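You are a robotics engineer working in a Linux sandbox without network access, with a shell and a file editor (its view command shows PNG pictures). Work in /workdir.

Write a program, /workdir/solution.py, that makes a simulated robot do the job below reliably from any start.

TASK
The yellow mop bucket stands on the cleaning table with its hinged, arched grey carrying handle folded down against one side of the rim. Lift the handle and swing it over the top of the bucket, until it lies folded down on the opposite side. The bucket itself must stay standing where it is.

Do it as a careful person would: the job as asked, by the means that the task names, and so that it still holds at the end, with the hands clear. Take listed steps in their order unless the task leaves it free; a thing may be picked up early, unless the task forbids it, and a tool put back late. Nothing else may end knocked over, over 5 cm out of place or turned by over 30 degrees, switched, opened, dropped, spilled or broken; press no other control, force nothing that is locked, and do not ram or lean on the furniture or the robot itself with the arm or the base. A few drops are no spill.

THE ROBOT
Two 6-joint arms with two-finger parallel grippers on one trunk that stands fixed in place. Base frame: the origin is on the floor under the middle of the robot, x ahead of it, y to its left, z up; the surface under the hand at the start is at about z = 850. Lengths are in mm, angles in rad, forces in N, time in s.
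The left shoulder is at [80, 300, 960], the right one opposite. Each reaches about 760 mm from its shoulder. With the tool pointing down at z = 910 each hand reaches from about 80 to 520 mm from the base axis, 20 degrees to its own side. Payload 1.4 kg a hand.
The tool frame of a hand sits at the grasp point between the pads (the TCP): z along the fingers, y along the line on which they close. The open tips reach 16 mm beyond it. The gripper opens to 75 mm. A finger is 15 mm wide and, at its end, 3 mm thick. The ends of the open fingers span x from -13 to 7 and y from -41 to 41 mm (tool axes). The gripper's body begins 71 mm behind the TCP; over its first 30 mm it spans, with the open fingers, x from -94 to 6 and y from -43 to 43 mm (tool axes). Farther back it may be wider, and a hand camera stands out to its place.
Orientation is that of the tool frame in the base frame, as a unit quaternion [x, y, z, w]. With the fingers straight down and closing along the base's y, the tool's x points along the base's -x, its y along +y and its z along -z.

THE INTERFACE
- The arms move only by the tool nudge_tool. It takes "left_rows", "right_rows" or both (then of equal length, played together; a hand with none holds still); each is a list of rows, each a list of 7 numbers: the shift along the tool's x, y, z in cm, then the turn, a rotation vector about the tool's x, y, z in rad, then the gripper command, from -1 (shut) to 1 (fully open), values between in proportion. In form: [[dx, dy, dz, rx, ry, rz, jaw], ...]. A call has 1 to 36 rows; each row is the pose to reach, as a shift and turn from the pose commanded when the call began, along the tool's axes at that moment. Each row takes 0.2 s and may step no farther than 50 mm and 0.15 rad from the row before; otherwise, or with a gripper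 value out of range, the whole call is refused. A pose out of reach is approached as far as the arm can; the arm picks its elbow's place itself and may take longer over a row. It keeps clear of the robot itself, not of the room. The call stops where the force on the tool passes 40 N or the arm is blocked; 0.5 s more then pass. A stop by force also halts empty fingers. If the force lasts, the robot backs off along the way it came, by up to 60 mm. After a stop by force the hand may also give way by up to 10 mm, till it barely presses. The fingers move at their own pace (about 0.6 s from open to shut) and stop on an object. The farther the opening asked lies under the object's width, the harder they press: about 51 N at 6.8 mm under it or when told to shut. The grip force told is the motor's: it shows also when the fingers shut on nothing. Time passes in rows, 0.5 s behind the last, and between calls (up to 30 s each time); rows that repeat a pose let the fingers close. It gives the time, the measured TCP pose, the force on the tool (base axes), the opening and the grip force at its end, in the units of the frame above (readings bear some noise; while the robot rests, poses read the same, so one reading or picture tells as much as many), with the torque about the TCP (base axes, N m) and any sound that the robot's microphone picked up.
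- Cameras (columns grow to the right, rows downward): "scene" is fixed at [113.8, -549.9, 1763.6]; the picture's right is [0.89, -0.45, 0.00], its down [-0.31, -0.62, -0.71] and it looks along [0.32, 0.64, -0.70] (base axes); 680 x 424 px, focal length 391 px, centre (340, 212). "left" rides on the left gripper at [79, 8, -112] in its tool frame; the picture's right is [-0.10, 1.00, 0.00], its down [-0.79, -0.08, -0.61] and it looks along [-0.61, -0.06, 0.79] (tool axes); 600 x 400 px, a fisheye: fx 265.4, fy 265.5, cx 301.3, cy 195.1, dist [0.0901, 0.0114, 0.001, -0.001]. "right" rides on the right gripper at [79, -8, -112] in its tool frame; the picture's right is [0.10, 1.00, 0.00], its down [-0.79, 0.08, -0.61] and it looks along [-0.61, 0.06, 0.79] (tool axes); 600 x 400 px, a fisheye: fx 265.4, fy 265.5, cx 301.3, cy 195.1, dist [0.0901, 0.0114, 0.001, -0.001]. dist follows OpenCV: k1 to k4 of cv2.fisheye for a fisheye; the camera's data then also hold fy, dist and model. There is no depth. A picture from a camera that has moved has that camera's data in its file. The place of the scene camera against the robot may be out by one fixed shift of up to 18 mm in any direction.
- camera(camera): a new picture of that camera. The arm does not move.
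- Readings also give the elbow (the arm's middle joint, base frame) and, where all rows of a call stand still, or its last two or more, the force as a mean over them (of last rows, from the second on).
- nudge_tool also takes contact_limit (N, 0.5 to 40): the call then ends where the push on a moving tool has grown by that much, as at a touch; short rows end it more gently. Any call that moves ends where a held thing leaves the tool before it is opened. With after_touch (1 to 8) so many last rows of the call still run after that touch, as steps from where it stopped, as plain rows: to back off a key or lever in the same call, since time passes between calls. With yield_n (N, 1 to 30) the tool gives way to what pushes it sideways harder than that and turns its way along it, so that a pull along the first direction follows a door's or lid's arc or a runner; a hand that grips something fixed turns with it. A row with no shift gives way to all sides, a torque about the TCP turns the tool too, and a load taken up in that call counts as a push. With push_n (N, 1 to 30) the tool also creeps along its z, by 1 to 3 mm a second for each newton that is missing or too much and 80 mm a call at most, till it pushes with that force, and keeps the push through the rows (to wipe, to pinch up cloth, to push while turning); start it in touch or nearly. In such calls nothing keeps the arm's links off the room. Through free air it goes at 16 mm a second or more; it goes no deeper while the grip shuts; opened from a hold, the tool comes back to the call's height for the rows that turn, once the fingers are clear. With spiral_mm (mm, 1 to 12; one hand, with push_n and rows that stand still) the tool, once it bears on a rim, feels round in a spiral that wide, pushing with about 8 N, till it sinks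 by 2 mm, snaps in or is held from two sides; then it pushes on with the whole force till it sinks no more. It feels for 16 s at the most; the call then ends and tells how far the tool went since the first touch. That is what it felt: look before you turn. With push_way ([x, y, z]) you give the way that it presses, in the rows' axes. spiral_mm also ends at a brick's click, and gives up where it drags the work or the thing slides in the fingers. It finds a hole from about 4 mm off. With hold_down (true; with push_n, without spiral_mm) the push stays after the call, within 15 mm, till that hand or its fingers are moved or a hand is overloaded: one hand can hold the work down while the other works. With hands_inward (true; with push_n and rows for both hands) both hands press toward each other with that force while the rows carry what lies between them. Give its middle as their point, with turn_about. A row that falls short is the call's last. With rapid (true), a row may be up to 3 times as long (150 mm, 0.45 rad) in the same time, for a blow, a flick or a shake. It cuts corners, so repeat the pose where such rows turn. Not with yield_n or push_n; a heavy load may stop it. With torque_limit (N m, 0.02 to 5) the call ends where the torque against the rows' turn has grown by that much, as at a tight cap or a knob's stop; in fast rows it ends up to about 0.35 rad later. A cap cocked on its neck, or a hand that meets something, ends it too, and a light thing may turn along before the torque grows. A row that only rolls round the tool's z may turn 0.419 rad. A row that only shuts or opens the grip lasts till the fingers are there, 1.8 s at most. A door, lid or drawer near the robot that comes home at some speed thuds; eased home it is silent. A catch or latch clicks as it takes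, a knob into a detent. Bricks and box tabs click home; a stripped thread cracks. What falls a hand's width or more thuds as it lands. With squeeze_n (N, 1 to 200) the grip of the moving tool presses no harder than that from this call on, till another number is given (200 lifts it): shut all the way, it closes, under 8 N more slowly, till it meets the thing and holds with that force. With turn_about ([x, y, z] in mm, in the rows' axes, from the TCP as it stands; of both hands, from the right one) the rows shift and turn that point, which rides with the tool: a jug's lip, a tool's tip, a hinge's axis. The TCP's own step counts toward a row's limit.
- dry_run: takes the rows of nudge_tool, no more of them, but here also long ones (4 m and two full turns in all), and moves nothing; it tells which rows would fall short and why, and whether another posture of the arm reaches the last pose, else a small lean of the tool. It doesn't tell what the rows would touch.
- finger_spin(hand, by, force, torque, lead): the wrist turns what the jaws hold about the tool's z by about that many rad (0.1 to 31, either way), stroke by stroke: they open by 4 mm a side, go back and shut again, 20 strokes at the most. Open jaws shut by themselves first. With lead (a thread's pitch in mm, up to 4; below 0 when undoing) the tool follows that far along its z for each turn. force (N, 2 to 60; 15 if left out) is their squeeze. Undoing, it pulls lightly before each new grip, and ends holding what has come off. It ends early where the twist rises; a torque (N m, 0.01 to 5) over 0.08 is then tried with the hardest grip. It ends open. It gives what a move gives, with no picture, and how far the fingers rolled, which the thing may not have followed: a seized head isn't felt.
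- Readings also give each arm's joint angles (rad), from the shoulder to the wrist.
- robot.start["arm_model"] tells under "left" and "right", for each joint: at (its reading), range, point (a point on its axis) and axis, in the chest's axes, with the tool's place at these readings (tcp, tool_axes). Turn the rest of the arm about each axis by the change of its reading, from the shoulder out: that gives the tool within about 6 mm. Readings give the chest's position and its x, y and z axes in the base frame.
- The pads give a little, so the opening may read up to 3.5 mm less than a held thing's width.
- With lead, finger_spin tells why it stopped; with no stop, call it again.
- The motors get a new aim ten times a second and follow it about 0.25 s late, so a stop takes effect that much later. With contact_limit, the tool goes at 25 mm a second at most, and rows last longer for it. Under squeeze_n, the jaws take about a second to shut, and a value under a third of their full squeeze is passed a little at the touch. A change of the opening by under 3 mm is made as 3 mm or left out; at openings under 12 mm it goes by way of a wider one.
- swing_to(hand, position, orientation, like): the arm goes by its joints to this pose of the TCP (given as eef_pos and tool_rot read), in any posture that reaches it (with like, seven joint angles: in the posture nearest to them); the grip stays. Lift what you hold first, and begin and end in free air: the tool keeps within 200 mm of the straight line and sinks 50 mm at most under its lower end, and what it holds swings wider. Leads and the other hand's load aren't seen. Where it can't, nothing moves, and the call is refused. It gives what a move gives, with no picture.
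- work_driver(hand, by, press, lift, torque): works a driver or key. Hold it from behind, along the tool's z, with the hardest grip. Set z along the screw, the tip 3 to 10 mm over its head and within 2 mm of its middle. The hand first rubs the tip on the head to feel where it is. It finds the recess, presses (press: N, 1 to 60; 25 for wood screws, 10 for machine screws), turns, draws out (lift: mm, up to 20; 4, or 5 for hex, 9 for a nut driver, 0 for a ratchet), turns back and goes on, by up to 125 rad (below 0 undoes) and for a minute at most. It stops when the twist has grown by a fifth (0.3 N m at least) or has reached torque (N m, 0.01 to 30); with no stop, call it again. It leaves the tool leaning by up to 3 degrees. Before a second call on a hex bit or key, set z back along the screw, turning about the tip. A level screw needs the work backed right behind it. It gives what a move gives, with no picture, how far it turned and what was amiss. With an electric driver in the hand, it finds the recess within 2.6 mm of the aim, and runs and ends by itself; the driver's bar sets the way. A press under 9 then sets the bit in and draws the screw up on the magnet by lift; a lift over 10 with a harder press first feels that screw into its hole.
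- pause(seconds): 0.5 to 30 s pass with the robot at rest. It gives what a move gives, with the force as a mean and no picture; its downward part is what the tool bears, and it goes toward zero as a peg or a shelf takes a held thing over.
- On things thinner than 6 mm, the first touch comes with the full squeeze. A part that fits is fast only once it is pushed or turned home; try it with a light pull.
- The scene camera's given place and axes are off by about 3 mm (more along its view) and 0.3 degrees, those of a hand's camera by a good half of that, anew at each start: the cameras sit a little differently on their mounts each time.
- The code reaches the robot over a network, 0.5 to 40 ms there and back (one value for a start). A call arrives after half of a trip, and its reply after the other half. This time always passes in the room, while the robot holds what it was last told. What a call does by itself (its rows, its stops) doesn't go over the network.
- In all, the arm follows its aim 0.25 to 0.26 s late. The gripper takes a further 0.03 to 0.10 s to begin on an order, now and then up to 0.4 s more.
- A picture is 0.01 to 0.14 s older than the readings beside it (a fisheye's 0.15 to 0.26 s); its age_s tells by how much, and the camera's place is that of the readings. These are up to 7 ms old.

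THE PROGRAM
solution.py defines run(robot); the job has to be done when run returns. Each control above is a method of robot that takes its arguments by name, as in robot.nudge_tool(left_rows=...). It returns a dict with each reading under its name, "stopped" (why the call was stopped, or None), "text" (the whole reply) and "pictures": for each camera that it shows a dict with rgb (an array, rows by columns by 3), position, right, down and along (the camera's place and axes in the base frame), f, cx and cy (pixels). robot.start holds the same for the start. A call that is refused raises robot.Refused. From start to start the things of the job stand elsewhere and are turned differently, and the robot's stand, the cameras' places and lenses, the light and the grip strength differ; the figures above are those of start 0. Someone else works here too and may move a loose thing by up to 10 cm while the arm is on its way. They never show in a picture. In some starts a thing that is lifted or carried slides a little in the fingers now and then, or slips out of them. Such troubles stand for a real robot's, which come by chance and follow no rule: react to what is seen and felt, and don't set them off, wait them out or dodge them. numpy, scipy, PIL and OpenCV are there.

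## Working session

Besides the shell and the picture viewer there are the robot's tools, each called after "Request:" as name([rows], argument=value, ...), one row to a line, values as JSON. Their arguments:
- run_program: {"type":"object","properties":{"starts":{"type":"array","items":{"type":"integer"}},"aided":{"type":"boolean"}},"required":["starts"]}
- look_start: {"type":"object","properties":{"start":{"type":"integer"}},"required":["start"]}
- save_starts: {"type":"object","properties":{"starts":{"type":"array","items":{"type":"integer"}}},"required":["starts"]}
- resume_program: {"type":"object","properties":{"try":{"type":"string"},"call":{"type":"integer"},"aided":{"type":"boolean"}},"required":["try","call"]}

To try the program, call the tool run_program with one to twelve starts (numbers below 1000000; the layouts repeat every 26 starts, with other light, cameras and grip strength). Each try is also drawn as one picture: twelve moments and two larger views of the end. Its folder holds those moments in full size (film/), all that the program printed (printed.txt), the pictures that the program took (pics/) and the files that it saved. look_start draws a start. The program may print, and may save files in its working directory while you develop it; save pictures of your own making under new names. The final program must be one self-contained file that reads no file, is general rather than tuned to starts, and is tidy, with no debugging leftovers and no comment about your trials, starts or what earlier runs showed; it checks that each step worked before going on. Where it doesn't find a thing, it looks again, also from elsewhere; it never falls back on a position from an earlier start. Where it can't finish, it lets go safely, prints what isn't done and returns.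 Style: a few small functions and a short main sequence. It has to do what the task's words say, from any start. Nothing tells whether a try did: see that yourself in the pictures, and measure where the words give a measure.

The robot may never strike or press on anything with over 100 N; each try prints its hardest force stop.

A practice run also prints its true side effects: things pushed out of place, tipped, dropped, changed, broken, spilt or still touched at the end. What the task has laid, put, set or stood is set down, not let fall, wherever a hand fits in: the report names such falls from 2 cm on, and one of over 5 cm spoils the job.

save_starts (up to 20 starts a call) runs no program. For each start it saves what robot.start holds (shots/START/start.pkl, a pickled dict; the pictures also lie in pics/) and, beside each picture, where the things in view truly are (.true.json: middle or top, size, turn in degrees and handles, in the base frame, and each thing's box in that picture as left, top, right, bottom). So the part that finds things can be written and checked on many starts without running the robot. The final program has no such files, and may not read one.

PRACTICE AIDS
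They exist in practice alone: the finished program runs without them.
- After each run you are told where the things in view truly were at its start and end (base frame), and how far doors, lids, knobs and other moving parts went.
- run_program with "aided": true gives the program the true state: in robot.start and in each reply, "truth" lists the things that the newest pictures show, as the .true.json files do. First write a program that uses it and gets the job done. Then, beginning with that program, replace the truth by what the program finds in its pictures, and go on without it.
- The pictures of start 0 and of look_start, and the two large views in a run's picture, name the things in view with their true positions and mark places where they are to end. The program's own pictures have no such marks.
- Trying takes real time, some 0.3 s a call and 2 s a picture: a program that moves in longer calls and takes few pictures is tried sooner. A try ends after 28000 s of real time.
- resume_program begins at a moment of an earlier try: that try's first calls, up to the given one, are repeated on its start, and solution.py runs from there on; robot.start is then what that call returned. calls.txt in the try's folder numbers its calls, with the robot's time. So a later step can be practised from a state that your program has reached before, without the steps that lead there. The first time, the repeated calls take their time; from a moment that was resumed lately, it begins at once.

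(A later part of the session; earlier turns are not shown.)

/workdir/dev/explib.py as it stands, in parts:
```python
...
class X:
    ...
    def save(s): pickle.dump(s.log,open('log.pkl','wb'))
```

Request:
run_program(starts=[86,87,88,89,90,91,92,93,94,95,96,97])

```text
start 86: the program ran to its end; ended at 78 s after 91 calls; force stops 0; side effects: none; picture: runs/020_start86/film.png
truly, at the start (base frame, mm): mop bucket handle middle [614.0, -54.0, 1091.0], turned to 93.0 degrees (shut 93.0, open -93.0); sponge middle [540.0, 400.0, 866.0]; spray bottle middle [740.0, -250.0, 985.0], turned -90.0 degrees; mop bucket middle [615.0, 39.0, 995.0], turned -1.0 degrees; water jug middle [780.0, 350.0, 922.0], turned -90.0 degrees; spray bottle trigger middle [740.0, -213.0, 1075.0], turned to -0.0 degrees (shut 0.0, open 20.0)
truly, at the end (base frame, mm): mop bucket handle middle [616.0, 132.0, 1091.0], turned to -93.0 degrees (shut 93.0, open -93.0); sponge middle [540.0, 400.0, 866.0]
truly, parts that move: mop bucket handle turns from 93 (shut) to -93 (open) degrees: 93 at the start, -93 to 93 on the way, -93 at the end; spray bottle trigger turns from 0 (shut) to 20 (open) degrees: -0 at the start, -0 to -0 on the way, -0 at the end
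The handle lies folded down on the other side.

start 87: the program ran to its end; ended at 78 s after 91 calls; force stops 0; side effects: none; picture: runs/020_start87/film.png
truly, at the start (base frame, mm): mop bucket handle middle [581.0, -46.0, 1091.0], turned to 93.0 degrees (shut 93.0, open -93.0); sponge middle [540.0, 450.0, 866.0]; mop bucket middle [584.0, 47.0, 995.0], turned -2.0 degrees; spray bottle middle [740.0, -200.0, 985.0], turned -90.0 degrees; water jug middle [780.0, 400.0, 922.0], turned -90.0 degrees; spray bottle trigger middle [740.0, -163.0, 1075.0], turned to -0.0 degrees (shut 0.0, open 20.0)
truly, at the end (base frame, mm): mop bucket handle middle [587.0, 140.0, 1091.0], turned to -93.0 degrees (shut 93.0, open -93.0); sponge middle [540.0, 450.0, 866.0]
truly, parts that move: mop bucket handle turns from 93 (shut) to -93 (open) degrees: 93 at the start, -93 to 93 on the way, -93 at the end; spray bottle trigger turns from 0 (shut) to 20 (open) degrees: -0 at the start, -0 to -0 on the way, -0 at the end
The handle lies folded down on the other side.

start 88: the program ran to its end; ended at 85 s after 95 calls; force stops 0; side effects: none; picture: runs/020_start88/film.png
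truly, at the start (base frame, mm): mop bucket handle middle [600.0, -75.0, 1091.0], turned to 93.0 degrees (shut 93.0, open -93.0); sponge middle [490.0, 350.0, 866.0]; spray bottle middle [690.0, -300.0, 985.0], turned -90.0 degrees; water jug middle [730.0, 300.0, 922.0], turned -90.0 degrees; spray bottle trigger middle [690.0, -263.0, 1075.0], turned to -0.0 degrees (shut 0.0, open 20.0); mop bucket middle [579.0, 15.0, 995.0], turned 13.0 degrees
truly, at the end (base frame, mm): mop bucket handle middle [558.0, 105.0, 1091.0], turned to -93.0 degrees (shut 93.0, open -93.0); sponge middle [490.0, 350.0, 866.0]
truly, parts that move: mop bucket handle turns from 93 (shut) to -93 (open) degrees: 93 at the start, -93 to 93 on the way, -93 at the end; spray bottle trigger turns from 0 (shut) to 20 (open) degrees: -0 at the start, -0 to -0 on the way, -0 at the end
The handle lies folded down on the other side.

start 89: the program ran to its end; ended at 73 s after 83 calls; force stops 0; side effects: none; picture: runs/020_start89/film.png
truly, at the start (base frame, mm): mop bucket handle middle [617.0, -38.0, 1091.0], turned to 93.0 degrees (shut 93.0, open -93.0); sponge middle [540.0, 450.0, 866.0]; spray bottle middle [740.0, -200.0, 985.0], turned -90.0 degrees; mop bucket middle [632.0, 53.0, 995.0], turned -10.0 degrees; water jug middle [780.0, 400.0, 922.0], turned -90.0 degrees; spray bottle trigger middle [740.0, -163.0, 1075.0], turned to -0.0 degrees (shut 0.0, open 20.0)
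truly, at the end (base frame, mm): mop bucket handle middle [647.0, 144.0, 1091.0], turned to -93.0 degrees (shut 93.0, open -93.0); sponge middle [540.0, 450.0, 866.0]
truly, parts that move: mop bucket handle turns from 93 (shut) to -93 (open) degrees: 93 at the start, -93 to 93 on the way, -93 at the end; spray bottle trigger turns from 0 (shut) to 20 (open) degrees: -0 at the start, -0 to -0 on the way, -0 at the end
The handle lies folded down on the other side.

start 90: the program ran to its end; ended at 76 s after 85 calls; force stops 0; side effects: none; picture: runs/020_start90/film.png
truly, at the start (base frame, mm): mop bucket handle middle [601.0, -152.0, 1091.0], turned to 93.0 degrees (shut 93.0, open -93.0); sponge middle [490.0, 350.0, 866.0]; spray bottle middle [690.0, -300.0, 985.0], turned -90.0 degrees; mop bucket middle [588.0, -60.0, 995.0], turned 8.0 degrees; water jug middle [730.0, 300.0, 922.0], turned -90.0 degrees; spray bottle trigger middle [690.0, -263.0, 1075.0], turned to -0.0 degrees (shut 0.0, open 20.0)
truly, at the end (base frame, mm): mop bucket handle middle [575.0, 32.0, 1091.0], turned to -93.0 degrees (shut 93.0, open -93.0); sponge middle [490.0, 350.0, 866.0]
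truly, parts that move: mop bucket handle turns from 93 (shut) to -93 (open) degrees: 93 at the start, -93 to 93 on the way, -93 at the end; spray bottle trigger turns from 0 (shut) to 20 (open) degrees: -0 at the start, -0 to -0 on the way, -0 at the end
The handle lies folded down on the other side.

start 91: the program ran to its end; ended at 72 s after 83 calls; force stops 0; side effects: none; picture: runs/020_start91/film.png
truly, at the start (base frame, mm): mop bucket handle middle [545.0, 7.0, 1091.0], turned to 93.0 degrees (shut 93.0, open -93.0); sponge middle [540.0, 500.0, 866.0]; mop bucket middle [559.0, 99.0, 995.0], turned -9.0 degrees; spray bottle middle [740.0, -150.0, 985.0], turned -90.0 degrees; water jug middle [780.0, 450.0, 922.0], turned -90.0 degrees; spray bottle trigger middle [740.0, -113.0, 1075.0], turned to -0.0 degrees (shut 0.0, open 20.0)
truly, at the end (base frame, mm): mop bucket handle middle [573.0, 191.0, 1091.0], turned to -93.0 degrees (shut 93.0, open -93.0); sponge middle [540.0, 500.0, 866.0]
truly, parts that move: mop bucket handle turns from 93 (shut) to -93 (open) degrees: 93 at the start, -93 to 93 on the way, -93 at the end; spray bottle trigger turns from 0 (shut) to 20 (open) degrees: -0 at the start, -0 to -0 on the way, -0 at the end
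The handle lies folded down on the other side.

start 92: the program ran to its end; ended at 71 s after 83 calls; force stops 0; side effects: none; picture: runs/020_start92/film.png
truly, at the start (base frame, mm): mop bucket handle middle [548.0, -48.0, 1091.0], turned to 93.0 degrees (shut 93.0, open -93.0); sponge middle [540.0, 400.0, 866.0]; mop bucket middle [555.0, 44.0, 995.0], turned -4.0 degrees; spray bottle middle [740.0, -250.0, 985.0], turned -90.0 degrees; water jug middle [780.0, 350.0, 922.0], turned -90.0 degrees; spray bottle trigger middle [740.0, -213.0, 1075.0], turned to -0.0 degrees (shut 0.0, open 20.0)
truly, at the end (base frame, mm): mop bucket handle middle [562.0, 136.0, 1091.0], turned to -93.0 degrees (shut 93.0, open -93.0); sponge middle [540.0, 400.0, 866.0]
truly, parts that move: mop bucket handle turns from 93 (shut) to -93 (open) degrees: 93 at the start, -93 to 93 on the way, -93 at the end; spray bottle trigger turns from 0 (shut) to 20 (open) degrees: -0 at the start, -0 to -0 on the way, -0 at the end
The handle lies folded down on the other side.

start 93: the program ran to its end; ended at 72 s after 83 calls; force stops 0; side effects: none; picture: runs/020_start93/film.png
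truly, at the start (base frame, mm): mop bucket handle middle [514.0, -61.0, 1091.0], turned to 93.0 degrees (shut 93.0, open -93.0); sponge middle [490.0, 350.0, 866.0]; spray bottle middle [690.0, -300.0, 985.0], turned -90.0 degrees; mop bucket middle [532.0, 30.0, 995.0], turned -11.0 degrees; water jug middle [730.0, 300.0, 922.0], turned -90.0 degrees; spray bottle trigger middle [690.0, -263.0, 1075.0], turned to -0.0 degrees (shut 0.0, open 20.0)
truly, at the end (base frame, mm): mop bucket handle middle [550.0, 121.0, 1091.0], turned to -93.0 degrees (shut 93.0, open -93.0); sponge middle [490.0, 350.0, 866.0]
truly, parts that move: mop bucket handle turns from 93 (shut) to -93 (open) degrees: 93 at the start, -93 to 93 on the way, -93 at the end; spray bottle trigger turns from 0 (shut) to 20 (open) degrees: -0 at the start, -0 to -0 on the way, -0 at the end
The handle lies folded down on the other side.

start 94: the program ran to its end; ended at 68 s after 80 calls; force stops 0; side effects: none; picture: runs/020_start94/film.png
truly, at the start (base frame, mm): mop bucket handle middle [518.0, 50.0, 1091.0], turned to 93.0 degrees (shut 93.0, open -93.0); mop bucket middle [526.0, 142.0, 995.0], turned -5.0 degrees; sponge middle [540.0, 500.0, 866.0]; spray bottle middle [740.0, -150.0, 985.0], turned -90.0 degrees; spray bottle trigger middle [740.0, -113.0, 1075.0], turned to -0.0 degrees (shut 0.0, open 20.0)
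truly, at the end (base frame, mm): mop bucket handle middle [534.0, 234.0, 1091.0], turned to -93.0 degrees (shut 93.0, open -93.0); sponge middle [540.0, 500.0, 866.0]; mop bucket middle [526.0, 142.0, 995.0], turned -5.0 degrees
truly, parts that move: mop bucket handle turns from 93 (shut) to -93 (open) degrees: 93 at the start, -93 to 93 on the way, -93 at the end; spray bottle trigger turns from 0 (shut) to 20 (open) degrees: -0 at the start, -0 to -0 on the way, -0 at the end
The handle lies folded down on the other side.

start 95: the program ran to its end; ended at 80 s after 91 calls; force stops 0; side effects: none; picture: runs/020_start95/film.png
truly, at the start (base frame, mm): mop bucket handle middle [559.0, -44.0, 1091.0], turned to 93.0 degrees (shut 93.0, open -93.0); sponge middle [490.0, 400.0, 866.0]; spray bottle middle [690.0, -250.0, 985.0], turned -90.0 degrees; mop bucket middle [528.0, 43.0, 995.0], turned 20.0 degrees; water jug middle [730.0, 350.0, 922.0], turned -90.0 degrees; spray bottle trigger middle [690.0, -213.0, 1075.0], turned to -0.0 degrees (shut 0.0, open 20.0)
truly, at the end (base frame, mm): mop bucket handle middle [497.0, 130.0, 1091.0], turned to -93.0 degrees (shut 93.0, open -93.0); sponge middle [490.0, 400.0, 866.0]
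truly, parts that move: mop bucket handle turns from 93 (shut) to -93 (open) degrees: 93 at the start, -93 to 93 on the way, -93 at the end; spray bottle trigger turns from 0 (shut) to 20 (open) degrees: -0 at the start, -0 to -0 on the way, -0 at the end
The handle lies folded down on the other side.

start 96: the program ran to its end; ended at 80 s after 89 calls; force stops 0; side effects: none; picture: runs/020_start96/film.png
truly, at the start (base frame, mm): mop bucket handle middle [490.0, -4.0, 1091.0], turned to 93.0 degrees (shut 93.0, open -93.0); sponge middle [490.0, 450.0, 866.0]; mop bucket middle [487.0, 89.0, 995.0], turned 2.0 degrees; spray bottle middle [690.0, -200.0, 985.0], turned -90.0 degrees; water jug middle [730.0, 400.0, 922.0], turned -90.0 degrees; spray bottle trigger middle [690.0, -163.0, 1075.0], turned to -0.0 degrees (shut 0.0, open 20.0)
truly, at the end (base frame, mm): mop bucket handle middle [484.0, 182.0, 1091.0], turned to -93.0 degrees (shut 93.0, open -93.0); sponge middle [490.0, 450.0, 866.0]
truly, parts that move: mop bucket handle turns from 93 (shut) to -93 (open) degrees: 93 at the start, -93 to 93 on the way, -93 at the end; spray bottle trigger turns from 0 (shut) to 20 (open) degrees: -0 at the start, -0 to -0 on the way, -0 at the end
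The handle lies folded down on the other side.

start 97: the program ran to its end; ended at 79 s after 91 calls; force stops 0; side effects: none; picture: runs/020_start97/film.png
truly, at the start (base frame, mm): mop bucket handle middle [529.0, 56.0, 1091.0], turned to 93.0 degrees (shut 93.0, open -93.0); sponge middle [490.0, 500.0, 866.0]; mop bucket middle [500.0, 144.0, 995.0], turned 18.0 degrees; spray bottle middle [690.0, -150.0, 985.0], turned -90.0 degrees; spray bottle trigger middle [690.0, -113.0, 1075.0], turned to -0.0 degrees (shut 0.0, open 20.0)
truly, at the end (base frame, mm): mop bucket handle middle [471.0, 232.0, 1091.0], turned to -93.0 degrees (shut 93.0, open -93.0); sponge middle [490.0, 500.0, 866.0]; mop bucket middle [500.0, 144.0, 995.0], turned 18.0 degrees
truly, parts that move: mop bucket handle turns from 93 (shut) to -93 (open) degrees: 93 at the start, -93 to 93 on the way, -93 at the end; spray bottle trigger turns from 0 (shut) to 20 (open) degrees: -0 at the start, -0 to -0 on the way, -0 at the end
The handle lies folded down on the other side.
```

```bash
cd /workdir && md5sum solution.py dev/final_v3.py && ls runs/019_start77 runs/019_start77/pics | head -80 && cat runs/019_start77/printed.txt && cat runs/019_start77/calls.txt | head -150
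```

```text
205f8f7e24d1ab99729d23f047acfaf3  solution.py
205f8f7e24d1ab99729d23f047acfaf3  dev/final_v3.py
runs/019_start77:
calls.txt
film
film.png
pics
printed.txt
solution.py

runs/019_start77/pics:
000_left.json
000_left.png
000_right.json
000_right.png
000_scene.json
000_scene.png
006_scene.json
006_scene.png
009_right.json
009_right.png
015_right.json
015_right.png
018_right.json
018_right.png
022_right.json
022_right.png
025_right.json
025_right.png
030_right.json
030_right.png
035_right.json
035_right.png
038_right.json
038_right.png
042_right.json
042_right.png
048_scene.json
048_scene.png
051_right.json
051_right.png
055_right.json
055_right.png
058_right.json
058_right.png
063_right.json
063_right.png
067_right.json
067_right.png
072_right.json
072_right.png
082_right.json
082_right.png
087_right.json
087_right.png
090_right.json
090_right.png
095_right.json
095_right.png
102_right.json
102_right.png
112_right.json
112_right.png
117_right.json
117_right.png
123_right.json
123_right.png
126_right.json
126_right.png
131_right.json
131_right.png
134_right.json
134_right.png
138_right.json
138_right.png
141_right.json
141_right.png
144_right.json
144_right.png
147_right.json
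147_right.png
Setback: the handle isn't on the fingers
The handle lies folded down on the other side.
1 1.7 s nudge_tool
2 3.1 s swing_to
3 4.9 s nudge_tool
4 6.3 s swing_to
5 6.3 s camera
6 8.3 s swing_to
7 9.8 s swing_to
8 9.8 s camera
9 11.4 s nudge_tool
10 12.1 s nudge_tool
11 12.8 s nudge_tool
12 13.6 s nudge_tool
13 13.6 s camera
14 15.1 s nudge_tool
15 15.8 s nudge_tool
16 15.8 s camera
17 17.4 s nudge_tool
18 18.1 s nudge_tool
19 18.1 s camera
20 19.8 s nudge_tool
21 20.5 s nudge_tool
22 20.6 s camera
23 21.7 s nudge_tool
24 22.6 s nudge_tool
25 23.5 s nudge_tool
26 23.5 s camera
27 24.6 s nudge_tool
28 25.6 s nudge_tool
29 26.5 s nudge_tool
30 27.4 s nudge_tool
31 27.4 s camera
32 28.6 s nudge_tool
33 28.6 s camera
34 29.9 s nudge_tool
35 30.8 s nudge_tool
36 31.7 s nudge_tool
37 31.7 s camera
38 33.3 s nudge_tool
39 35.0 s nudge_tool
40 36.6 s swing_to
41 38.0 s swing_to
42 38.0 s camera
43 39.9 s swing_to
44 41.5 s swing_to
45 41.5 s camera
46 43.1 s nudge_tool
47 43.8 s nudge_tool
48 43.8 s camera
49 45.3 s nudge_tool
50 46.1 s nudge_tool
51 46.1 s camera
52 47.6 s nudge_tool
53 48.3 s nudge_tool
54 49.0 s nudge_tool
55 49.0 s camera
56 50.8 s nudge_tool
57 51.5 s nudge_tool
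58 52.2 s nudge_tool
59 52.2 s camera
60 53.4 s nudge_tool
61 54.3 s nudge_tool
62 55.2 s nudge_tool
63 55.2 s camera
64 56.3 s nudge_tool
65 57.2 s nudge_tool
66 58.2 s nudge_tool
67 59.1 s nudge_tool
68 59.8 s nudge_tool
69 60.5 s nudge_tool
70 61.3 s nudge_tool
71 62.0 s nudge_tool
72 62.0 s camera
73 63.4 s nudge_tool
74 64.4 s nudge_tool
75 65.3 s nudge_tool
76 65.3 s camera
77 66.7 s nudge_tool
78 67.7 s nudge_tool
79 67.7 s camera
80 69.2 s nudge_tool
81 70.6 s nudge_tool
82 71.7 s nudge_tool
83 71.7 s camera
84 73.0 s nudge_tool
85 73.9 s nudge_tool
86 74.8 s nudge_tool
87 75.8 s nudge_tool
88 76.7 s nudge_tool
89 76.7 s camera
90 77.8 s nudge_tool
91 78.8 s nudge_tool
92 79.9 s nudge_tool
93 80.8 s nudge_tool
94 81.7 s nudge_tool
95 82.7 s nudge_tool
96 83.6 s nudge_tool
97 84.5 s nudge_tool
98 84.5 s camera
99 85.8 s nudge_tool
100 86.8 s nudge_tool
101 87.7 s nudge_tool
102 87.7 s camera
103 88.9 s nudge_tool
104 89.8 s nudge_tool
105 90.9 s nudge_tool
106 92.1 s nudge_tool
107 92.1 s camera
108 93.6 s nudge_tool
109 94.6 s nudge_tool
110 94.6 s camera
111 95.7 s nudge_tool
112 96.7 s nudge_tool
113 97.6 s nudge_tool
114 97.6 s camera
115 99.0 s nudge_tool
116 99.9 s nudge_tool
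117 99.9 s camera
118 101.0 s nudge_tool
119 102.0 s nudge_tool
120 102.0 s camera
121 103.2 s nudge_tool
122 104.1 s nudge_tool
123 104.1 s camera
124 105.3 s nudge_tool
125 106.2 s nudge_tool
126 106.2 s camera
127 108.5 s nudge_tool
128 108.5 s camera
129 111.2 s nudge_tool
130 113.0 s swing_to
131 114.4 s swing_to
```

```bash
cd /workdir && cat solution.py
```

```text
"""Swing the mop bucket's carrying handle over the top and lay it down on the other side.

One hand, pointing along the hinge axis, takes the handle loosely between its fingers near the
front hinge and rolls over with it. A model of the bucket is fitted to the scene picture to plan
this, and to the hand's own pictures to keep the fingertips between the rim and the handle's edge.

Bucket frame: origin in the middle of the hinge axis, x along it away from the robot, z up.
The handle's angle is 0 upright and positive toward the robot's right. Lengths are in mm.
"""
from contextlib import suppress

import cv2
import numpy as np
from scipy.ndimage import map_coordinates
from scipy.spatial.transform import Rotation

TABLE_Z = 850.0
HINGE_HEIGHT = 246.0
FOLDED = np.radians(93)
FINGER_TIP = np.array([6.0, 0.0, 15.0])     # in the tool frame
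CAGE_RADIUS = 80.0          # of the fingertips, from the hinge axis
CAGE_OPENING = 30.0
CAGE_PLAY = np.radians(8)   # the handle leans this far from the middle onto the lower finger
CLEAR, BESIDE_RIM, DEEP = -210.0, -157.5, -132.0    # the fingertips' x in the bucket frame
OVERHEAD = 130.0            # the hand comes and goes this far above the hinge
STATIONS = np.radians([84, 75, 66, 57, 40, 15, -18, -36, -48, -57, -64, -71, -79, -86, -93])    # stops to look
ARC_STEP = 0.08             # short, since the soft joints stray on longer moves
ATTEMPTS = 5
GOOD_FIT = 0.55             # the share of the bucket's outline that a picture has to show
SURE_FIT = 0.85             # below this share, a fit is run once more from where it ended
HANDLE_WEIGHT = 0.15        # the handle's edges count less in a fit, since it mirrors the yellow
YELLOW, GREY, HANDLE = 1, 2, 3


class Trouble(Exception):
    """A step did not work."""


def turn(axis, angle):
    return Rotation.from_rotvec(np.eye(3)["xyz".index(axis)] * angle).as_matrix()


# ---------------------------------------------------------------- the bucket's shape

def tube(profile, angles, centre=(0, 0, 0)):
    """Grid of points on stacked ellipses, each given as (half length, half width, height)."""
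    a, b, z = np.array(profile, float).T[:, :, None]
    return np.stack([a * np.cos(angles), b * np.sin(angles), z + 0 * angles], -1) + centre


def box(centre, half):
    a, b, z = half[0] * 2 ** 0.5, half[1] * 2 ** 0.5, half[2]
    return tube([(0, 0, -z), (a, b, -z), (a, b, z), (0, 0, z)], np.pi * np.arange(0.25, 2.3, 0.5), centre)


def bucket_shape(angle):
    """The bucket, its wringer and (unless the angle is None) its handle, as (grid, label) pairs."""
    full = np.linspace(0, 2 * np.pi, 65)
    foot = -HINGE_HEIGHT
    wall = np.linspace((154.8, 114.4, foot + 4), (176.4, 129.5, 9.3), 14)
    lip = [(186.8, 136.5, 9.3), (186.8, 136.5, 18.5), (183.6, 133.3, 21.6), (176.4, 129.5, 21.6)]
    body = [(0, 0, foot), (151.2, 110.8, foot), *wall, *lip, *(wall[::-2] - (3, 3, 0)), (0, 0, foot + 3)]
    cone = np.linspace((61, 61, -91), (103.3, 103.3, 38), 6)
    wringer = [(0, 0, -91), *cone, (111, 111, 38), (111, 111, 43), (78, 78, 43), (0, 0, 43)]
    parts = [(tube(body, full), YELLOW), (box((-183.6, 0, 1.2), (6, 16.3, 15.9)), YELLOW),
             (tube(wringer, full[::2], (63, 0, 0)), GREY), (box((180, 0, 30), (15, 22, 10)), GREY)]
    parts += [(box((62.5, y, 31.6), (25.8, 17, 10)), GREY) for y in (109.6, -109.6)]
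    if angle is not None:
        band = [(193.7 + 9.8 * np.cos(a), 140.8 + 9.8 * np.cos(a), 4.3 * np.sin(a)) for a in full[::8]]
        parts.append((tube(band, full / 2) @ turn("x", angle + np.pi / 2).T, HANDLE))
    return parts


# ---------------------------------------------------------------- seeing

class View:
    """A picture with its camera and the measures of yellow that the fit needs."""

    def __init__(self, picture):
        self.camera = picture
        self.place = np.array(picture["position"])
        rgb = cv2.GaussianBlur(picture["rgb"].astype(np.float32), (0, 0), 0.8)
        grey = rgb[(rgb.min(-1) > 70) & (rgb.min(-1) > 0.75 * rgb.max(-1))].mean(0)
        rgb = rgb * (grey.mean() / grey)
        warm = rgb[..., :2].min(-1)
        self.chroma = np.maximum(warm - rgb[..., 2], 0)
        self.yellow = self.chroma / (warm + rgb[..., 2] + 15)
        self.bright = rgb.max(-1)

    def project(self, points):
        c = self.camera
        q = (points - self.place) @ np.array([c["right"], c["down"], c["along"]]).T
        if c.get("model") == "fisheye":
            r = np.linalg.norm(q[..., :2], axis=-1) + 1e-9
            t = np.arctan2(r, q[..., 2])
            scale = t * np.polyval([*c["dist"][::-1], 1], t * t) / r
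        else:
            scale = 1 / q[..., 2]
        return q[..., :2] * scale[..., None] * (c["f"], c.get("fy", c["f"])) + (c["cx"], c["cy"])


def sample(image, pixels, order=1, outside=np.nan):
    return map_coordinates(image, [pixels[..., 1], pixels[..., 0]], order=order, cval=outside)


def render(view, shape, axes, origin):
    """A picture of the shape's labels, and the edges along which its surfaces turn away."""
    quads, edges = [], []
    for grid, label in shape:
        grid = grid @ axes.T + origin
        px = view.project(grid)
        rays = (grid[:-1, :-1] + grid[1:, 1:]) / 2 - view.place
        depth = np.linalg.norm(rays, axis=-1)
        facing = (np.cross(grid[:-1, 1:] - grid[1:, :-1], grid[1:, 1:] - grid[:-1, :-1]) * rays).sum(-1) < 0
        shown = facing & (rays @ view.camera["along"] > 0.3 * depth)
        corners = np.stack([px[:-1, :-1], px[:-1, 1:], px[1:, 1:], px[1:, :-1]], 2)[shown]
        quads += [(d, c, label) for d, c in zip(depth[shown], np.int32(np.round(corners * 16)))]
        for axis, (di, dj) in enumerate([(0, 1), (1, 0)]):
            i, j = np.nonzero(facing != np.roll(facing, 1, axis))
            edges.append((grid[i, j], grid[i + di, j + dj], np.full(len(i), label)))
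    labels = np.zeros(view.bright.shape, np.uint8)
    for _, corners, label in sorted(quads, key=lambda quad: -quad[0]):
        cv2.fillConvexPoly(labels, corners, label, shift=4)
    return labels, [np.concatenate(column) for column in zip(*edges)]


def outline(view, shape, axes, origin):
    """Points on the border of the visible yellow, their labels, pixels and normals out of the yellow."""
    labels, (a, b, own) = render(view, shape, axes, origin)
    step = view.project(b) - view.project(a)
    length = np.linalg.norm(step, axis=1) + 1e-9
    edge, part = np.nonzero(np.arange(8) < np.ceil((length[:, None] - 1.5) / 8))
    along = (part + 0.5) / np.bincount(edge)[edge]
    points, own = a[edge] + along[:, None] * (b - a)[edge], own[edge]
    px, normals = view.project(points), (step[:, ::-1] * (1, -1) / length[:, None])[edge]
    before, behind = (sample(labels, px + s * normals, 0, 255) for s in (-2, 2))
    keep = ((before == YELLOW) != (behind == YELLOW)) & ((before == own) | (behind == own))
    keep &= np.maximum(before, behind) < 255
    normals *= np.where(before == YELLOW, 1, -1)[:, None]
    return points[keep], own[keep], px[keep], normals[keep]


def best_shift(view, px, normals, reach):
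    """The shift in the picture that best lays an outline on the yellow's border."""
    mask = cv2.GaussianBlur(np.float32(view.yellow > 0.17), (0, 0), 3)
    steps = np.arange(-reach, reach + 1, 4)
    shifts = np.stack(np.meshgrid(steps, steps), -1).reshape(-1, 1, 2)
    inner, outer = (sample(mask, px + s * normals + shifts, 0, 0) for s in (-5, 5))
    return shifts[(inner - outer).sum(1).argmax(), 0]


def border_offsets(view, px, normals, reach):
    """How far along each normal the yellow ends (nan if it doesn't, or at a black gripper)."""
    steps = np.arange(-reach - 4, reach + 5.0)
    lines = px[:, None] + steps[:, None] * normals[:, None]
    yellow, chroma, bright = (sample(image, lines) for image in (view.yellow, view.chroma, view.bright))
    drop = chroma[:, 2:-4] - chroma[:, 4:-2]
    before, peak, behind = drop[:, :-2], drop[:, 1:-1], drop[:, 2:]
    inner, outer = yellow[:, 1:-7], yellow[:, 7:-1]
    border = (peak >= before) & (peak > behind) & (inner > outer + 0.13) & (inner > 2 * outer) & (outer < 0.2)
    offsets = steps[4:-4] + 0.5 * (before - behind) / np.minimum(before + behind - 2 * peak, -1e-6)
    nearest = np.arange(len(px)), np.where(border, abs(offsets), np.inf).argmin(1)
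    return np.where((border & (bright[:, 7:-1] > 50))[nearest], offsets[nearest], np.nan)


def fit(view, axes, origin, angle, pivot, spread, searches):
    """Moves the model onto the picture; returns its axes, its origin and the share of the bucket's outline found.

    spread: the doubt in its turn about the pivot (3 values), its shift (3) and its handle's angle (1).
    searches: the reaches, in pixels, of the coarse searches that come first.
    """
    moved, share = np.zeros(7), 0.0
    stiffness = np.diag(1 / np.square(spread))
    coarse = [*searches, 40, 28] if searches else []
    for step, reach in enumerate([*coarse, 20, 14, 10, 8, 6, 4, 4, 3, 3]):
        shape = bucket_shape(None if angle is None else angle + moved[6])
        points, labels, px, normals = outline(view, shape, axes, origin)
        if len(points) < 20:
            return axes, origin, 0.0
        if step < len(searches):
            offsets, scale = normals @ best_shift(view, px, normals, reach), 8.0
            weights = np.full(len(px), scale ** -2)
        else:
            offsets, scale = border_offsets(view, px, normals, reach), reach / 3
            hidden = np.isnan(offsets) & (sample(view.bright, px + 3 * normals) < 60)
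            counted = ~hidden & (labels == YELLOW)
            share = (abs(offsets[counted]) < 1.2).sum() / max(30, counted.sum())
            weights = np.nan_to_num(scale ** 2 / (scale ** 2 + offsets ** 2) ** 2)
            weights[labels == HANDLE] *= HANDLE_WEIGHT
        slopes = np.stack([((view.project(points + 0.1 * e) - px) * normals).sum(1) / 0.1 for e in np.eye(3)], 1)
        swung = np.cross(points - origin, slopes) @ axes[:, 0] * (labels == HANDLE)
        jacobian = np.c_[np.cross(points - pivot, slopes), slopes, swung]
        change = np.linalg.solve(jacobian.T * weights @ jacobian + stiffness,
                                 jacobian.T * weights @ np.nan_to_num(offsets) - stiffness @ moved)
        rotation = Rotation.from_rotvec(change[:3]).as_matrix()
        axes, origin = rotation @ axes, pivot + rotation @ (origin - pivot) + change[3:6]
        pivot, moved = pivot + change[3:6], moved + change
    return axes, origin, share


def best(fits):
    return max(fits, key=lambda found: found[2])


def lies_folded(view, axes, origin, side, rival=None):
    """Whether the handle hides the yellow behind its resting place on this side (1 right, -1 left).

    What it would hide at the rival angle as well doesn't count.
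    """
    otherwise, _ = render(view, bucket_shape(rival), axes, origin)
    folded, _ = render(view, bucket_shape(side * FOLDED), axes, origin)
    strip = cv2.erode(np.uint8((otherwise == YELLOW) & (folded == HANDLE)), np.ones((3, 3))) > 0
    strip &= (view.bright > 50) | (view.yellow > 0.25)
    return (view.yellow[strip] < 0.2).sum() > 0.7 * max(20, strip.sum())


def locate(view, tilt):
    """The bucket's axes and origin, its handle's side and the fit's share, for a camera out by tilt (rad)."""
    middle = np.array([550.0, 0.0, TABLE_Z + HINGE_HEIGHT])
    spread = (tilt, tilt, 0.4, 300, 300, 8 + 300 * tilt, 0.002)
    axes, origin, share = best(fit(view, turn("z", yaw), middle, None, middle, spread, (200, 60, 16))
                               for yaw in (-0.7, 0.0, 0.7))
    near = 1 if axes[:, 1] @ (view.place - origin) < 0 else -1
    side = near if lies_folded(view, axes, origin, near) else -near
    return turn("z", np.arctan2(axes[1, 0], axes[0, 0])), np.r_[origin[:2], middle[2]], side, share


# ---------------------------------------------------------------- planning

def joint_angles(hand, position, axes):
    """The arm's joint angles for this TCP pose, and the room (rad) that they leave to their limits."""
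    mirror = 1 if hand == "left" else -1
    upper, fore = 264.0, 252.2
    wrist = position - axes @ (44.7, 0, 166) - (60, 300 * mirror, 960)
    heading = np.arctan2(wrist[1], wrist[0])
    wrist, axes = turn("z", -heading) @ wrist, turn("z", -heading) @ axes
    yaw, pitch = np.arcsin(axes[1, 2]), np.arctan2(-axes[2, 2], axes[0, 2])
    roll = np.arctan2(axes[1, 0], axes[1, 1])
    out, up = wrist[0] - 20 - 74.2 * np.cos(pitch), wrist[2] + 74.2 * np.sin(pitch)
    bend = np.arccos(np.clip((out ** 2 + up ** 2 - upper ** 2 - fore ** 2) / (2 * upper * fore), -1, 1))
    rise = np.arctan2(up, out) + np.arctan2(fore * np.sin(bend), upper + fore * np.cos(bend))
    angles = np.array([-mirror * heading, np.pi / 2 - rise, 0, bend + 0.24, pitch + rise - bend - 0.24,
                       np.pi / 2 + mirror * yaw, -mirror * roll])
    low = np.array([-2.58, -1.53, -9, 0.45, -1.53, 0.04, -2.05])
    high = np.array([3.01, 2.05, 9, 3.05, 1.53, 3.1, 2.05])
    return angles, np.minimum(angles - low, high - angles).min()


def cage_pose(axes, origin, lean, angle, depth, lift=0.0):
    """TCP pose with the fingertips at this depth and a finger on each side of a handle at this angle."""
    tool = axes @ turn("z", lean) @ turn("x", angle) @ turn("y", np.pi / 2)
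    tip = origin + axes @ turn("x", angle) @ (depth, 0, CAGE_RADIUS) + (0, 0, lift)
    return tip - tool @ FINGER_TIP, tool


def depth_at(angle):
    """The fingers reach deep round the handle above the bucket, but only up to the rim beside it."""
    return np.interp(abs(angle), np.radians([38, 56]), [DEEP, BESIDE_RIM])


def choose_arm(axes, origin):
    """The hand, and the tool's lean off the hinge axis, that leave the joints most room in the swing."""
    stations = [(angle, depth_at(angle)) for angle in np.linspace(-FOLDED, FOLDED, 13)]
    stations += [(angle, CLEAR, lift) for angle in (-FOLDED, FOLDED) for lift in (0, OVERHEAD)]

    def room(hand, lean):
        return min(joint_angles(hand, *cage_pose(axes, origin, lean, *s))[1] for s in stations)

    options = [(hand, lean) for hand in ("left", "right") for lean in np.radians(np.arange(-20, 21, 4))]
    hand, lean = max(options, key=lambda option: min(room(*option), 0.3) - 0.5 * abs(option[1]))
    if room(hand, lean) < -0.1:
        raise Trouble("the handle's arc is out of reach")
    return hand, lean


# ---------------------------------------------------------------- moving

class Arm:
    """One arm and its latest readings."""

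    def __init__(self, robot, hand):
        self.robot, self.hand, self.mirror = robot, hand, 1 if hand == "left" else -1
        self.take(robot.start)

    def take(self, reply):
        self.position = np.array(reply[self.hand + "_eef_pos"])
        self.axes = Rotation.from_quat(reply[self.hand + "_tool_rot"]).as_matrix()
        if reply["stopped"]:
            raise Trouble(f"the {self.hand} arm was stopped ({reply['stopped']})")

    def tip(self):
        return self.position + self.axes @ FINGER_TIP

    def follow(self, poses):
        """Plays TCP poses, one a row, with the fingers set to the cage's opening."""
        rows = [[*((position - self.position) @ self.axes / 10).tolist(),
                 *Rotation.from_matrix(self.axes.T @ axes).as_rotvec().tolist(), CAGE_OPENING / 37.5 - 1]
                for position, axes in poses]
        self.take(self.robot.nudge_tool(**{self.hand + "_rows": rows}))

    def line(self, position, axes, step=15.0):
        rotation = Rotation.from_matrix(self.axes.T @ axes).as_rotvec()
        count = int(max(np.linalg.norm(position - self.position) / step, np.linalg.norm(rotation) / 0.08)) + 1
        self.follow([(self.position + (position - self.position) * s,
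                      self.axes @ Rotation.from_rotvec(rotation * s).as_matrix())
                     for s in np.linspace(0, 1, min(count, 36) + 1)[1:]])

    def settle(self, position, axes, step=15.0):
        """Goes to a pose and takes out what the soft joints leave over."""
        self.line(position, axes, step)
        for _ in range(5):
            miss = position - self.position
            if np.linalg.norm(miss) < 2:
                return
            self.line(self.position + 0.7 * miss, self.axes)
        if np.linalg.norm(position - self.position) > 7:
            raise Trouble(f"the {self.hand} hand falls short of its aim")

    def swing(self, position, axes):
        """A long move through free air: by the joints, or else in a straight line."""
        try:
            self.take(self.robot.swing_to(hand=self.hand, position=position.tolist(),
                                          orientation=Rotation.from_matrix(axes).as_quat().tolist(),
                                          like=joint_angles(self.hand, position, axes)[0].tolist()))
        except self.robot.Refused:
            self.line(position, axes)

    def park(self):
        """Folds the arm low on its own side, out of the scene camera's way."""
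        heading = turn("z", 0.75 * self.mirror)
        self.swing(heading @ (260, 0, 0) + (60, 300 * self.mirror, TABLE_Z + 180), heading @ turn("y", 1.85))

    def stand_by(self, roll=0.0):
        """Holds the hand high on its own side; a roll turns its camera toward the bucket."""
        axes = turn("y", 1.7) @ turn("z", roll * self.mirror)
        self.swing(np.array([380, 340 * self.mirror, TABLE_Z + 430]), axes)


# ---------------------------------------------------------------- the job

def picture(robot, camera):
    return View(robot.camera(camera=camera)["pictures"][camera])


def clear_table(arms):
    """Draws each hand that is still low over the table up and back, and parks its arm."""
    for arm in arms.values():
        if arm.position[2] < TABLE_Z + 100:
            arm.line(np.array([290, 335 * arm.mirror, TABLE_Z + 130]), arm.axes, 25)
            arm.park()


def find_bucket(robot, arms):
    """The bucket's axes and origin and its handle's side, from the scene camera or else from a hand's."""
    *found, share = locate(picture(robot, "scene"), 0.005)
    for arm in arms.values():
        if share < GOOD_FIT:
            arm.stand_by(1.4)
            *found, share = locate(picture(robot, arm.hand), 0.05)
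            arm.park()
    if share < GOOD_FIT:
        raise Trouble("the bucket isn't found")
    return found


class Swing:
    """One arm's way round the bucket. origin is the hinge's place as this arm reads it just now."""

    def __init__(self, arm, axes, origin, lean):
        self.arm, self.axes, self.origin, self.lean = arm, axes, origin, lean
        self.seen_axes = axes       # as the hand's camera has them, which is some degrees out
        self.carrying = False

    def pose(self, angle, depth=None, lift=0.0):
        return cage_pose(self.axes, self.origin, self.lean, angle, depth_at(angle) if depth is None else depth, lift)

    def look(self, angle, leeway=16):
        """Fits the bucket, with its handle at about this angle, to a new picture of the hand; corrects origin.

        Returns the picture with the bucket's axes and origin in it, or None if nothing fits within leeway.
        """
        view, tip = picture(self.arm.robot, self.arm.hand), self.arm.tip()
        guess = tip + self.seen_axes @ self.axes.T @ (self.origin - tip)
        spread = (0.002 * leeway,) * 3 + (0.3 * leeway,) * 3 + (0.05 if self.carrying else 0.002,)
        fits = [fit(view, self.seen_axes, guess, angle, tip, spread, searches) for searches in ((), (2 * leeway, 16))]
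        axes, seen, share = best(fits)
        if share < SURE_FIT:
            axes, seen, share = best([*fits, fit(view, axes, seen, angle, tip, spread, (16,))])
        origin = tip + self.axes @ axes.T @ (seen - tip)
        twist = Rotation.from_matrix(axes @ self.axes.T).magnitude()
        if share < GOOD_FIT or np.linalg.norm(origin - self.origin) > leeway or twist > 0.25:
            return None
        self.origin, self.seen_axes = origin, axes
        return view, axes, seen

    def sees_handle(self, side, leeway=16):
        """Whether the handle lies folded on this side; the bucket has to be about where it is expected."""
        sight = self.look(side * FOLDED, leeway) or self.look(side * FOLDED, 2 * leeway)
        if sight is None:
            raise Trouble("the bucket isn't where it was seen")
        return lies_folded(*sight, side)

    def find_handle(self, likely):
        """Hovers over one side and, if need be, the other; returns the side where the handle lies."""
        for side in (likely, -likely):
            self.arm.stand_by()
            self.arm.swing(*self.pose(side * FOLDED, CLEAR, OVERHEAD))
            if self.sees_handle(side, 50):
                return side
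        raise Trouble("the handle isn't found")

    def take_handle(self, side):
        """Comes down before the bucket and slides a finger over and one under the handle."""
        for depth, lift, step in ((CLEAR, 60, 15), (CLEAR, 0, 15), (BESIDE_RIM - 22, 0, 8), (BESIDE_RIM, 0, 5)):
            self.arm.settle(*self.pose(side * FOLDED, depth, lift), step)
            if not self.sees_handle(side):
                raise Trouble("the handle is no longer in its place")

    def angle(self):
        """Where the fingertips are on their arc."""
        _, y, z = (self.arm.tip() - self.origin) @ self.axes
        return np.arctan2(-y, z)

    def arc(self, goal):
        """Rolls on to this angle in short steps; a finger that catches on the rim is drawn back a little."""
        idle, snags = 0.0, 0
        for _ in range(40):
            angle = self.angle()
            if abs(goal - angle) < 0.03:
                return
            step = np.clip(goal - angle, -ARC_STEP, ARC_STEP)
            self.arm.line(*self.pose(angle + step), 4)
            idle = idle + step if (self.angle() - angle) / step < 0.2 else 0.0
            if abs(idle) > 2.9 * ARC_STEP:
                if snags == 3:
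                    break
                self.origin = self.origin - 2.5 * self.axes[:, 0]
                self.arm.line(*self.pose(self.angle() - idle), 4)
                idle, snags = 0.0, snags + 1
        raise Trouble("the hand is held up on its arc")

    def carry_over(self, side):
        """Lifts the handle, leads it over the top and lowers it, looking at each station."""
        self.carrying = True
        for station in side * STATIONS:
            self.arc(station)
            over, slant = np.sign(station), abs(self.angle())
            borne = over * min(slant + CAGE_PLAY, FOLDED)
            sight = self.look(borne)
            if sight is None and slant > 0.7:
                sight = self.look(borne, 32)
            if sight and 0.75 < slant < 1.2 and lies_folded(*sight, over, borne):
                self.carrying = False
                raise Trouble("the handle isn't on the fingers")
        self.carrying = False

    def let_go(self, side):
        """Slides the fingers off the handle and makes sure that it lies folded on this side."""
        self.arm.line(*self.pose(side * FOLDED, CLEAR), 8)
        if not self.sees_handle(side):
            raise Trouble("the handle isn't lying on the other side")

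    def leave(self):
        """Lowers the handle if the hand still bears it, then takes the hand out, up and away."""
        if self.carrying:
            with suppress(Trouble):
                self.arc(np.copysign(FOLDED, self.angle()))
        for way, goal in ((-self.axes[:, 0], -CLEAR), (self.axes[:, 2], OVERHEAD)):
            missing = goal - (self.arm.tip() - self.origin) @ way
            if missing > 10:
                with suppress(Trouble):
                    self.arm.line(self.arm.position + missing * way, self.arm.axes)
        self.arm.stand_by()
        self.arm.park()


def run(robot):
    arms = {hand: Arm(robot, hand) for hand in ("left", "right")}
    first_side = None
    for _ in range(ATTEMPTS):
        try:
            clear_table(arms)
            axes, origin, likely = find_bucket(robot, arms)
            hand, lean = choose_arm(axes, origin)
            swing = Swing(arms[hand], axes, origin, lean)
            try:
                side = swing.find_handle(likely)
                if first_side in (None, side):
                    swing.take_handle(side)
                    first_side = side
                    swing.carry_over(side)
                    swing.let_go(-side)
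            finally:
                swing.leave()
            print("The handle lies folded down on the other side.")
            return
        except (Trouble, robot.Refused) as trouble:
            print("Setback:", trouble)
    print("Not done: the handle wasn't seen lying folded down on the other side.")
```

View /workdir/runs/019_start77/film.png

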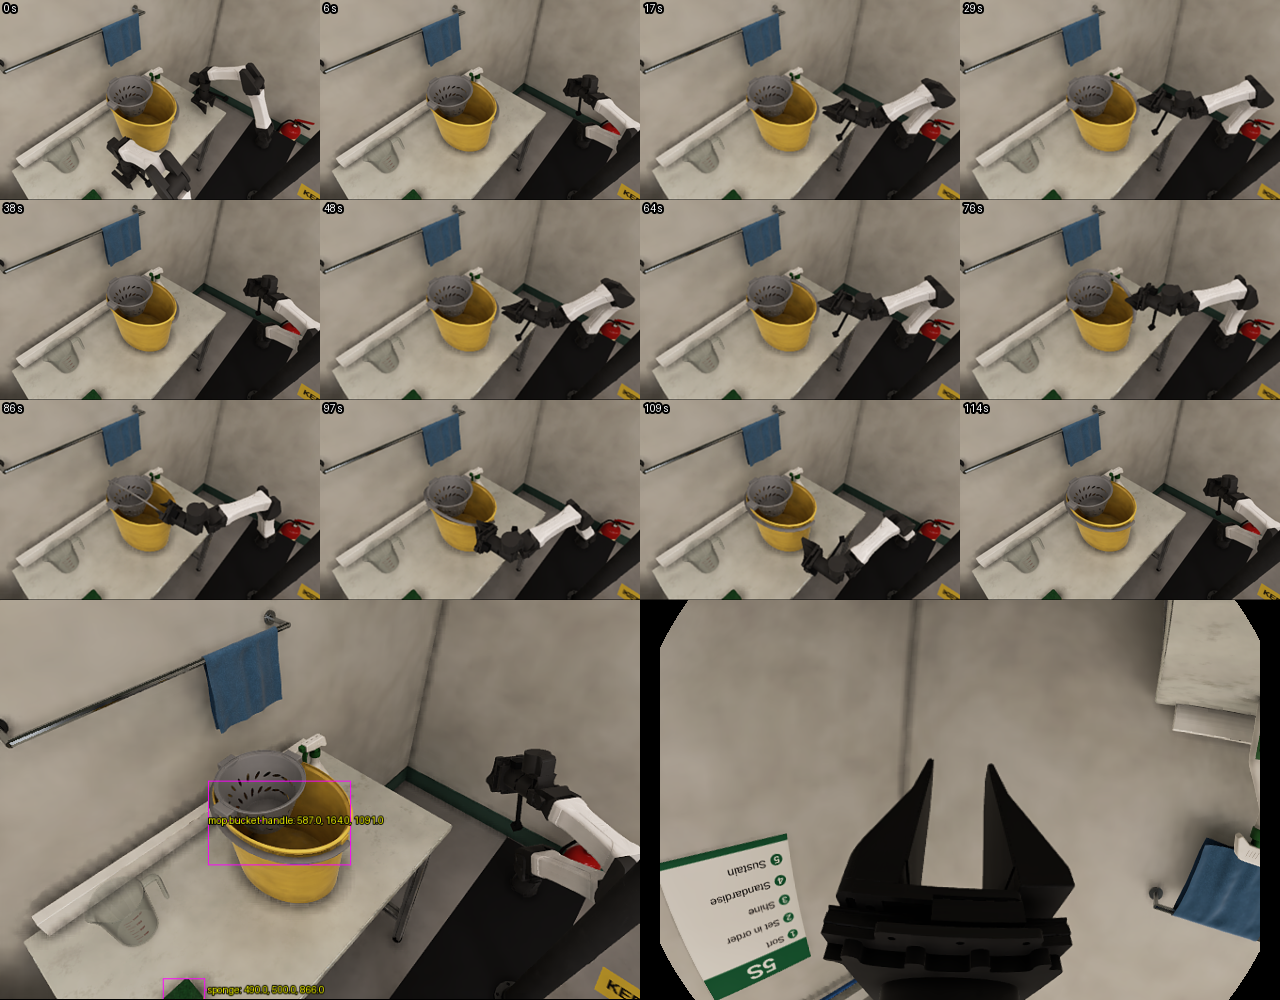

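```bash
cd /workdir && python3 -c "
from PIL import Image, ImageDraw
names=['022','025','030','035','038','042']
W=Image.new('RGB',(1800,800))
for i,n in enumerate(names):
    im=Image.open(f'runs/019_start77/pics/{n}_right.png').convert('RGB')
    ImageDraw.Draw(im).text((5,5),n,fill=(255,0,0))
    W.paste(im,((i%3)*600,(i//3)*400))
W.save('/tmp/s77a.png')
names=['067','072','082','087','090','095']
W=Image.new('RGB',(1800,800))
for i,n in enumerate(names):
    im=Image.open(f'runs/019_start77/pics/{n}_right.png').convert('RGB')
    ImageDraw.Draw(im).text((5,5),n,fill=(255,0,0))
    W.paste(im,((i%3)*600,(i//3)*400))
W.save('/tmp/s77b.png')
"; ls runs/019_start77/film
```

```text
00_0s.png
01_6s.png
02_17s.png
03_29s.png
04_38s.png
05_48s.png
06_64s.png
07_76s.png
08_86s.png
09_97s.png
10_109s.png
11_114s.png
```

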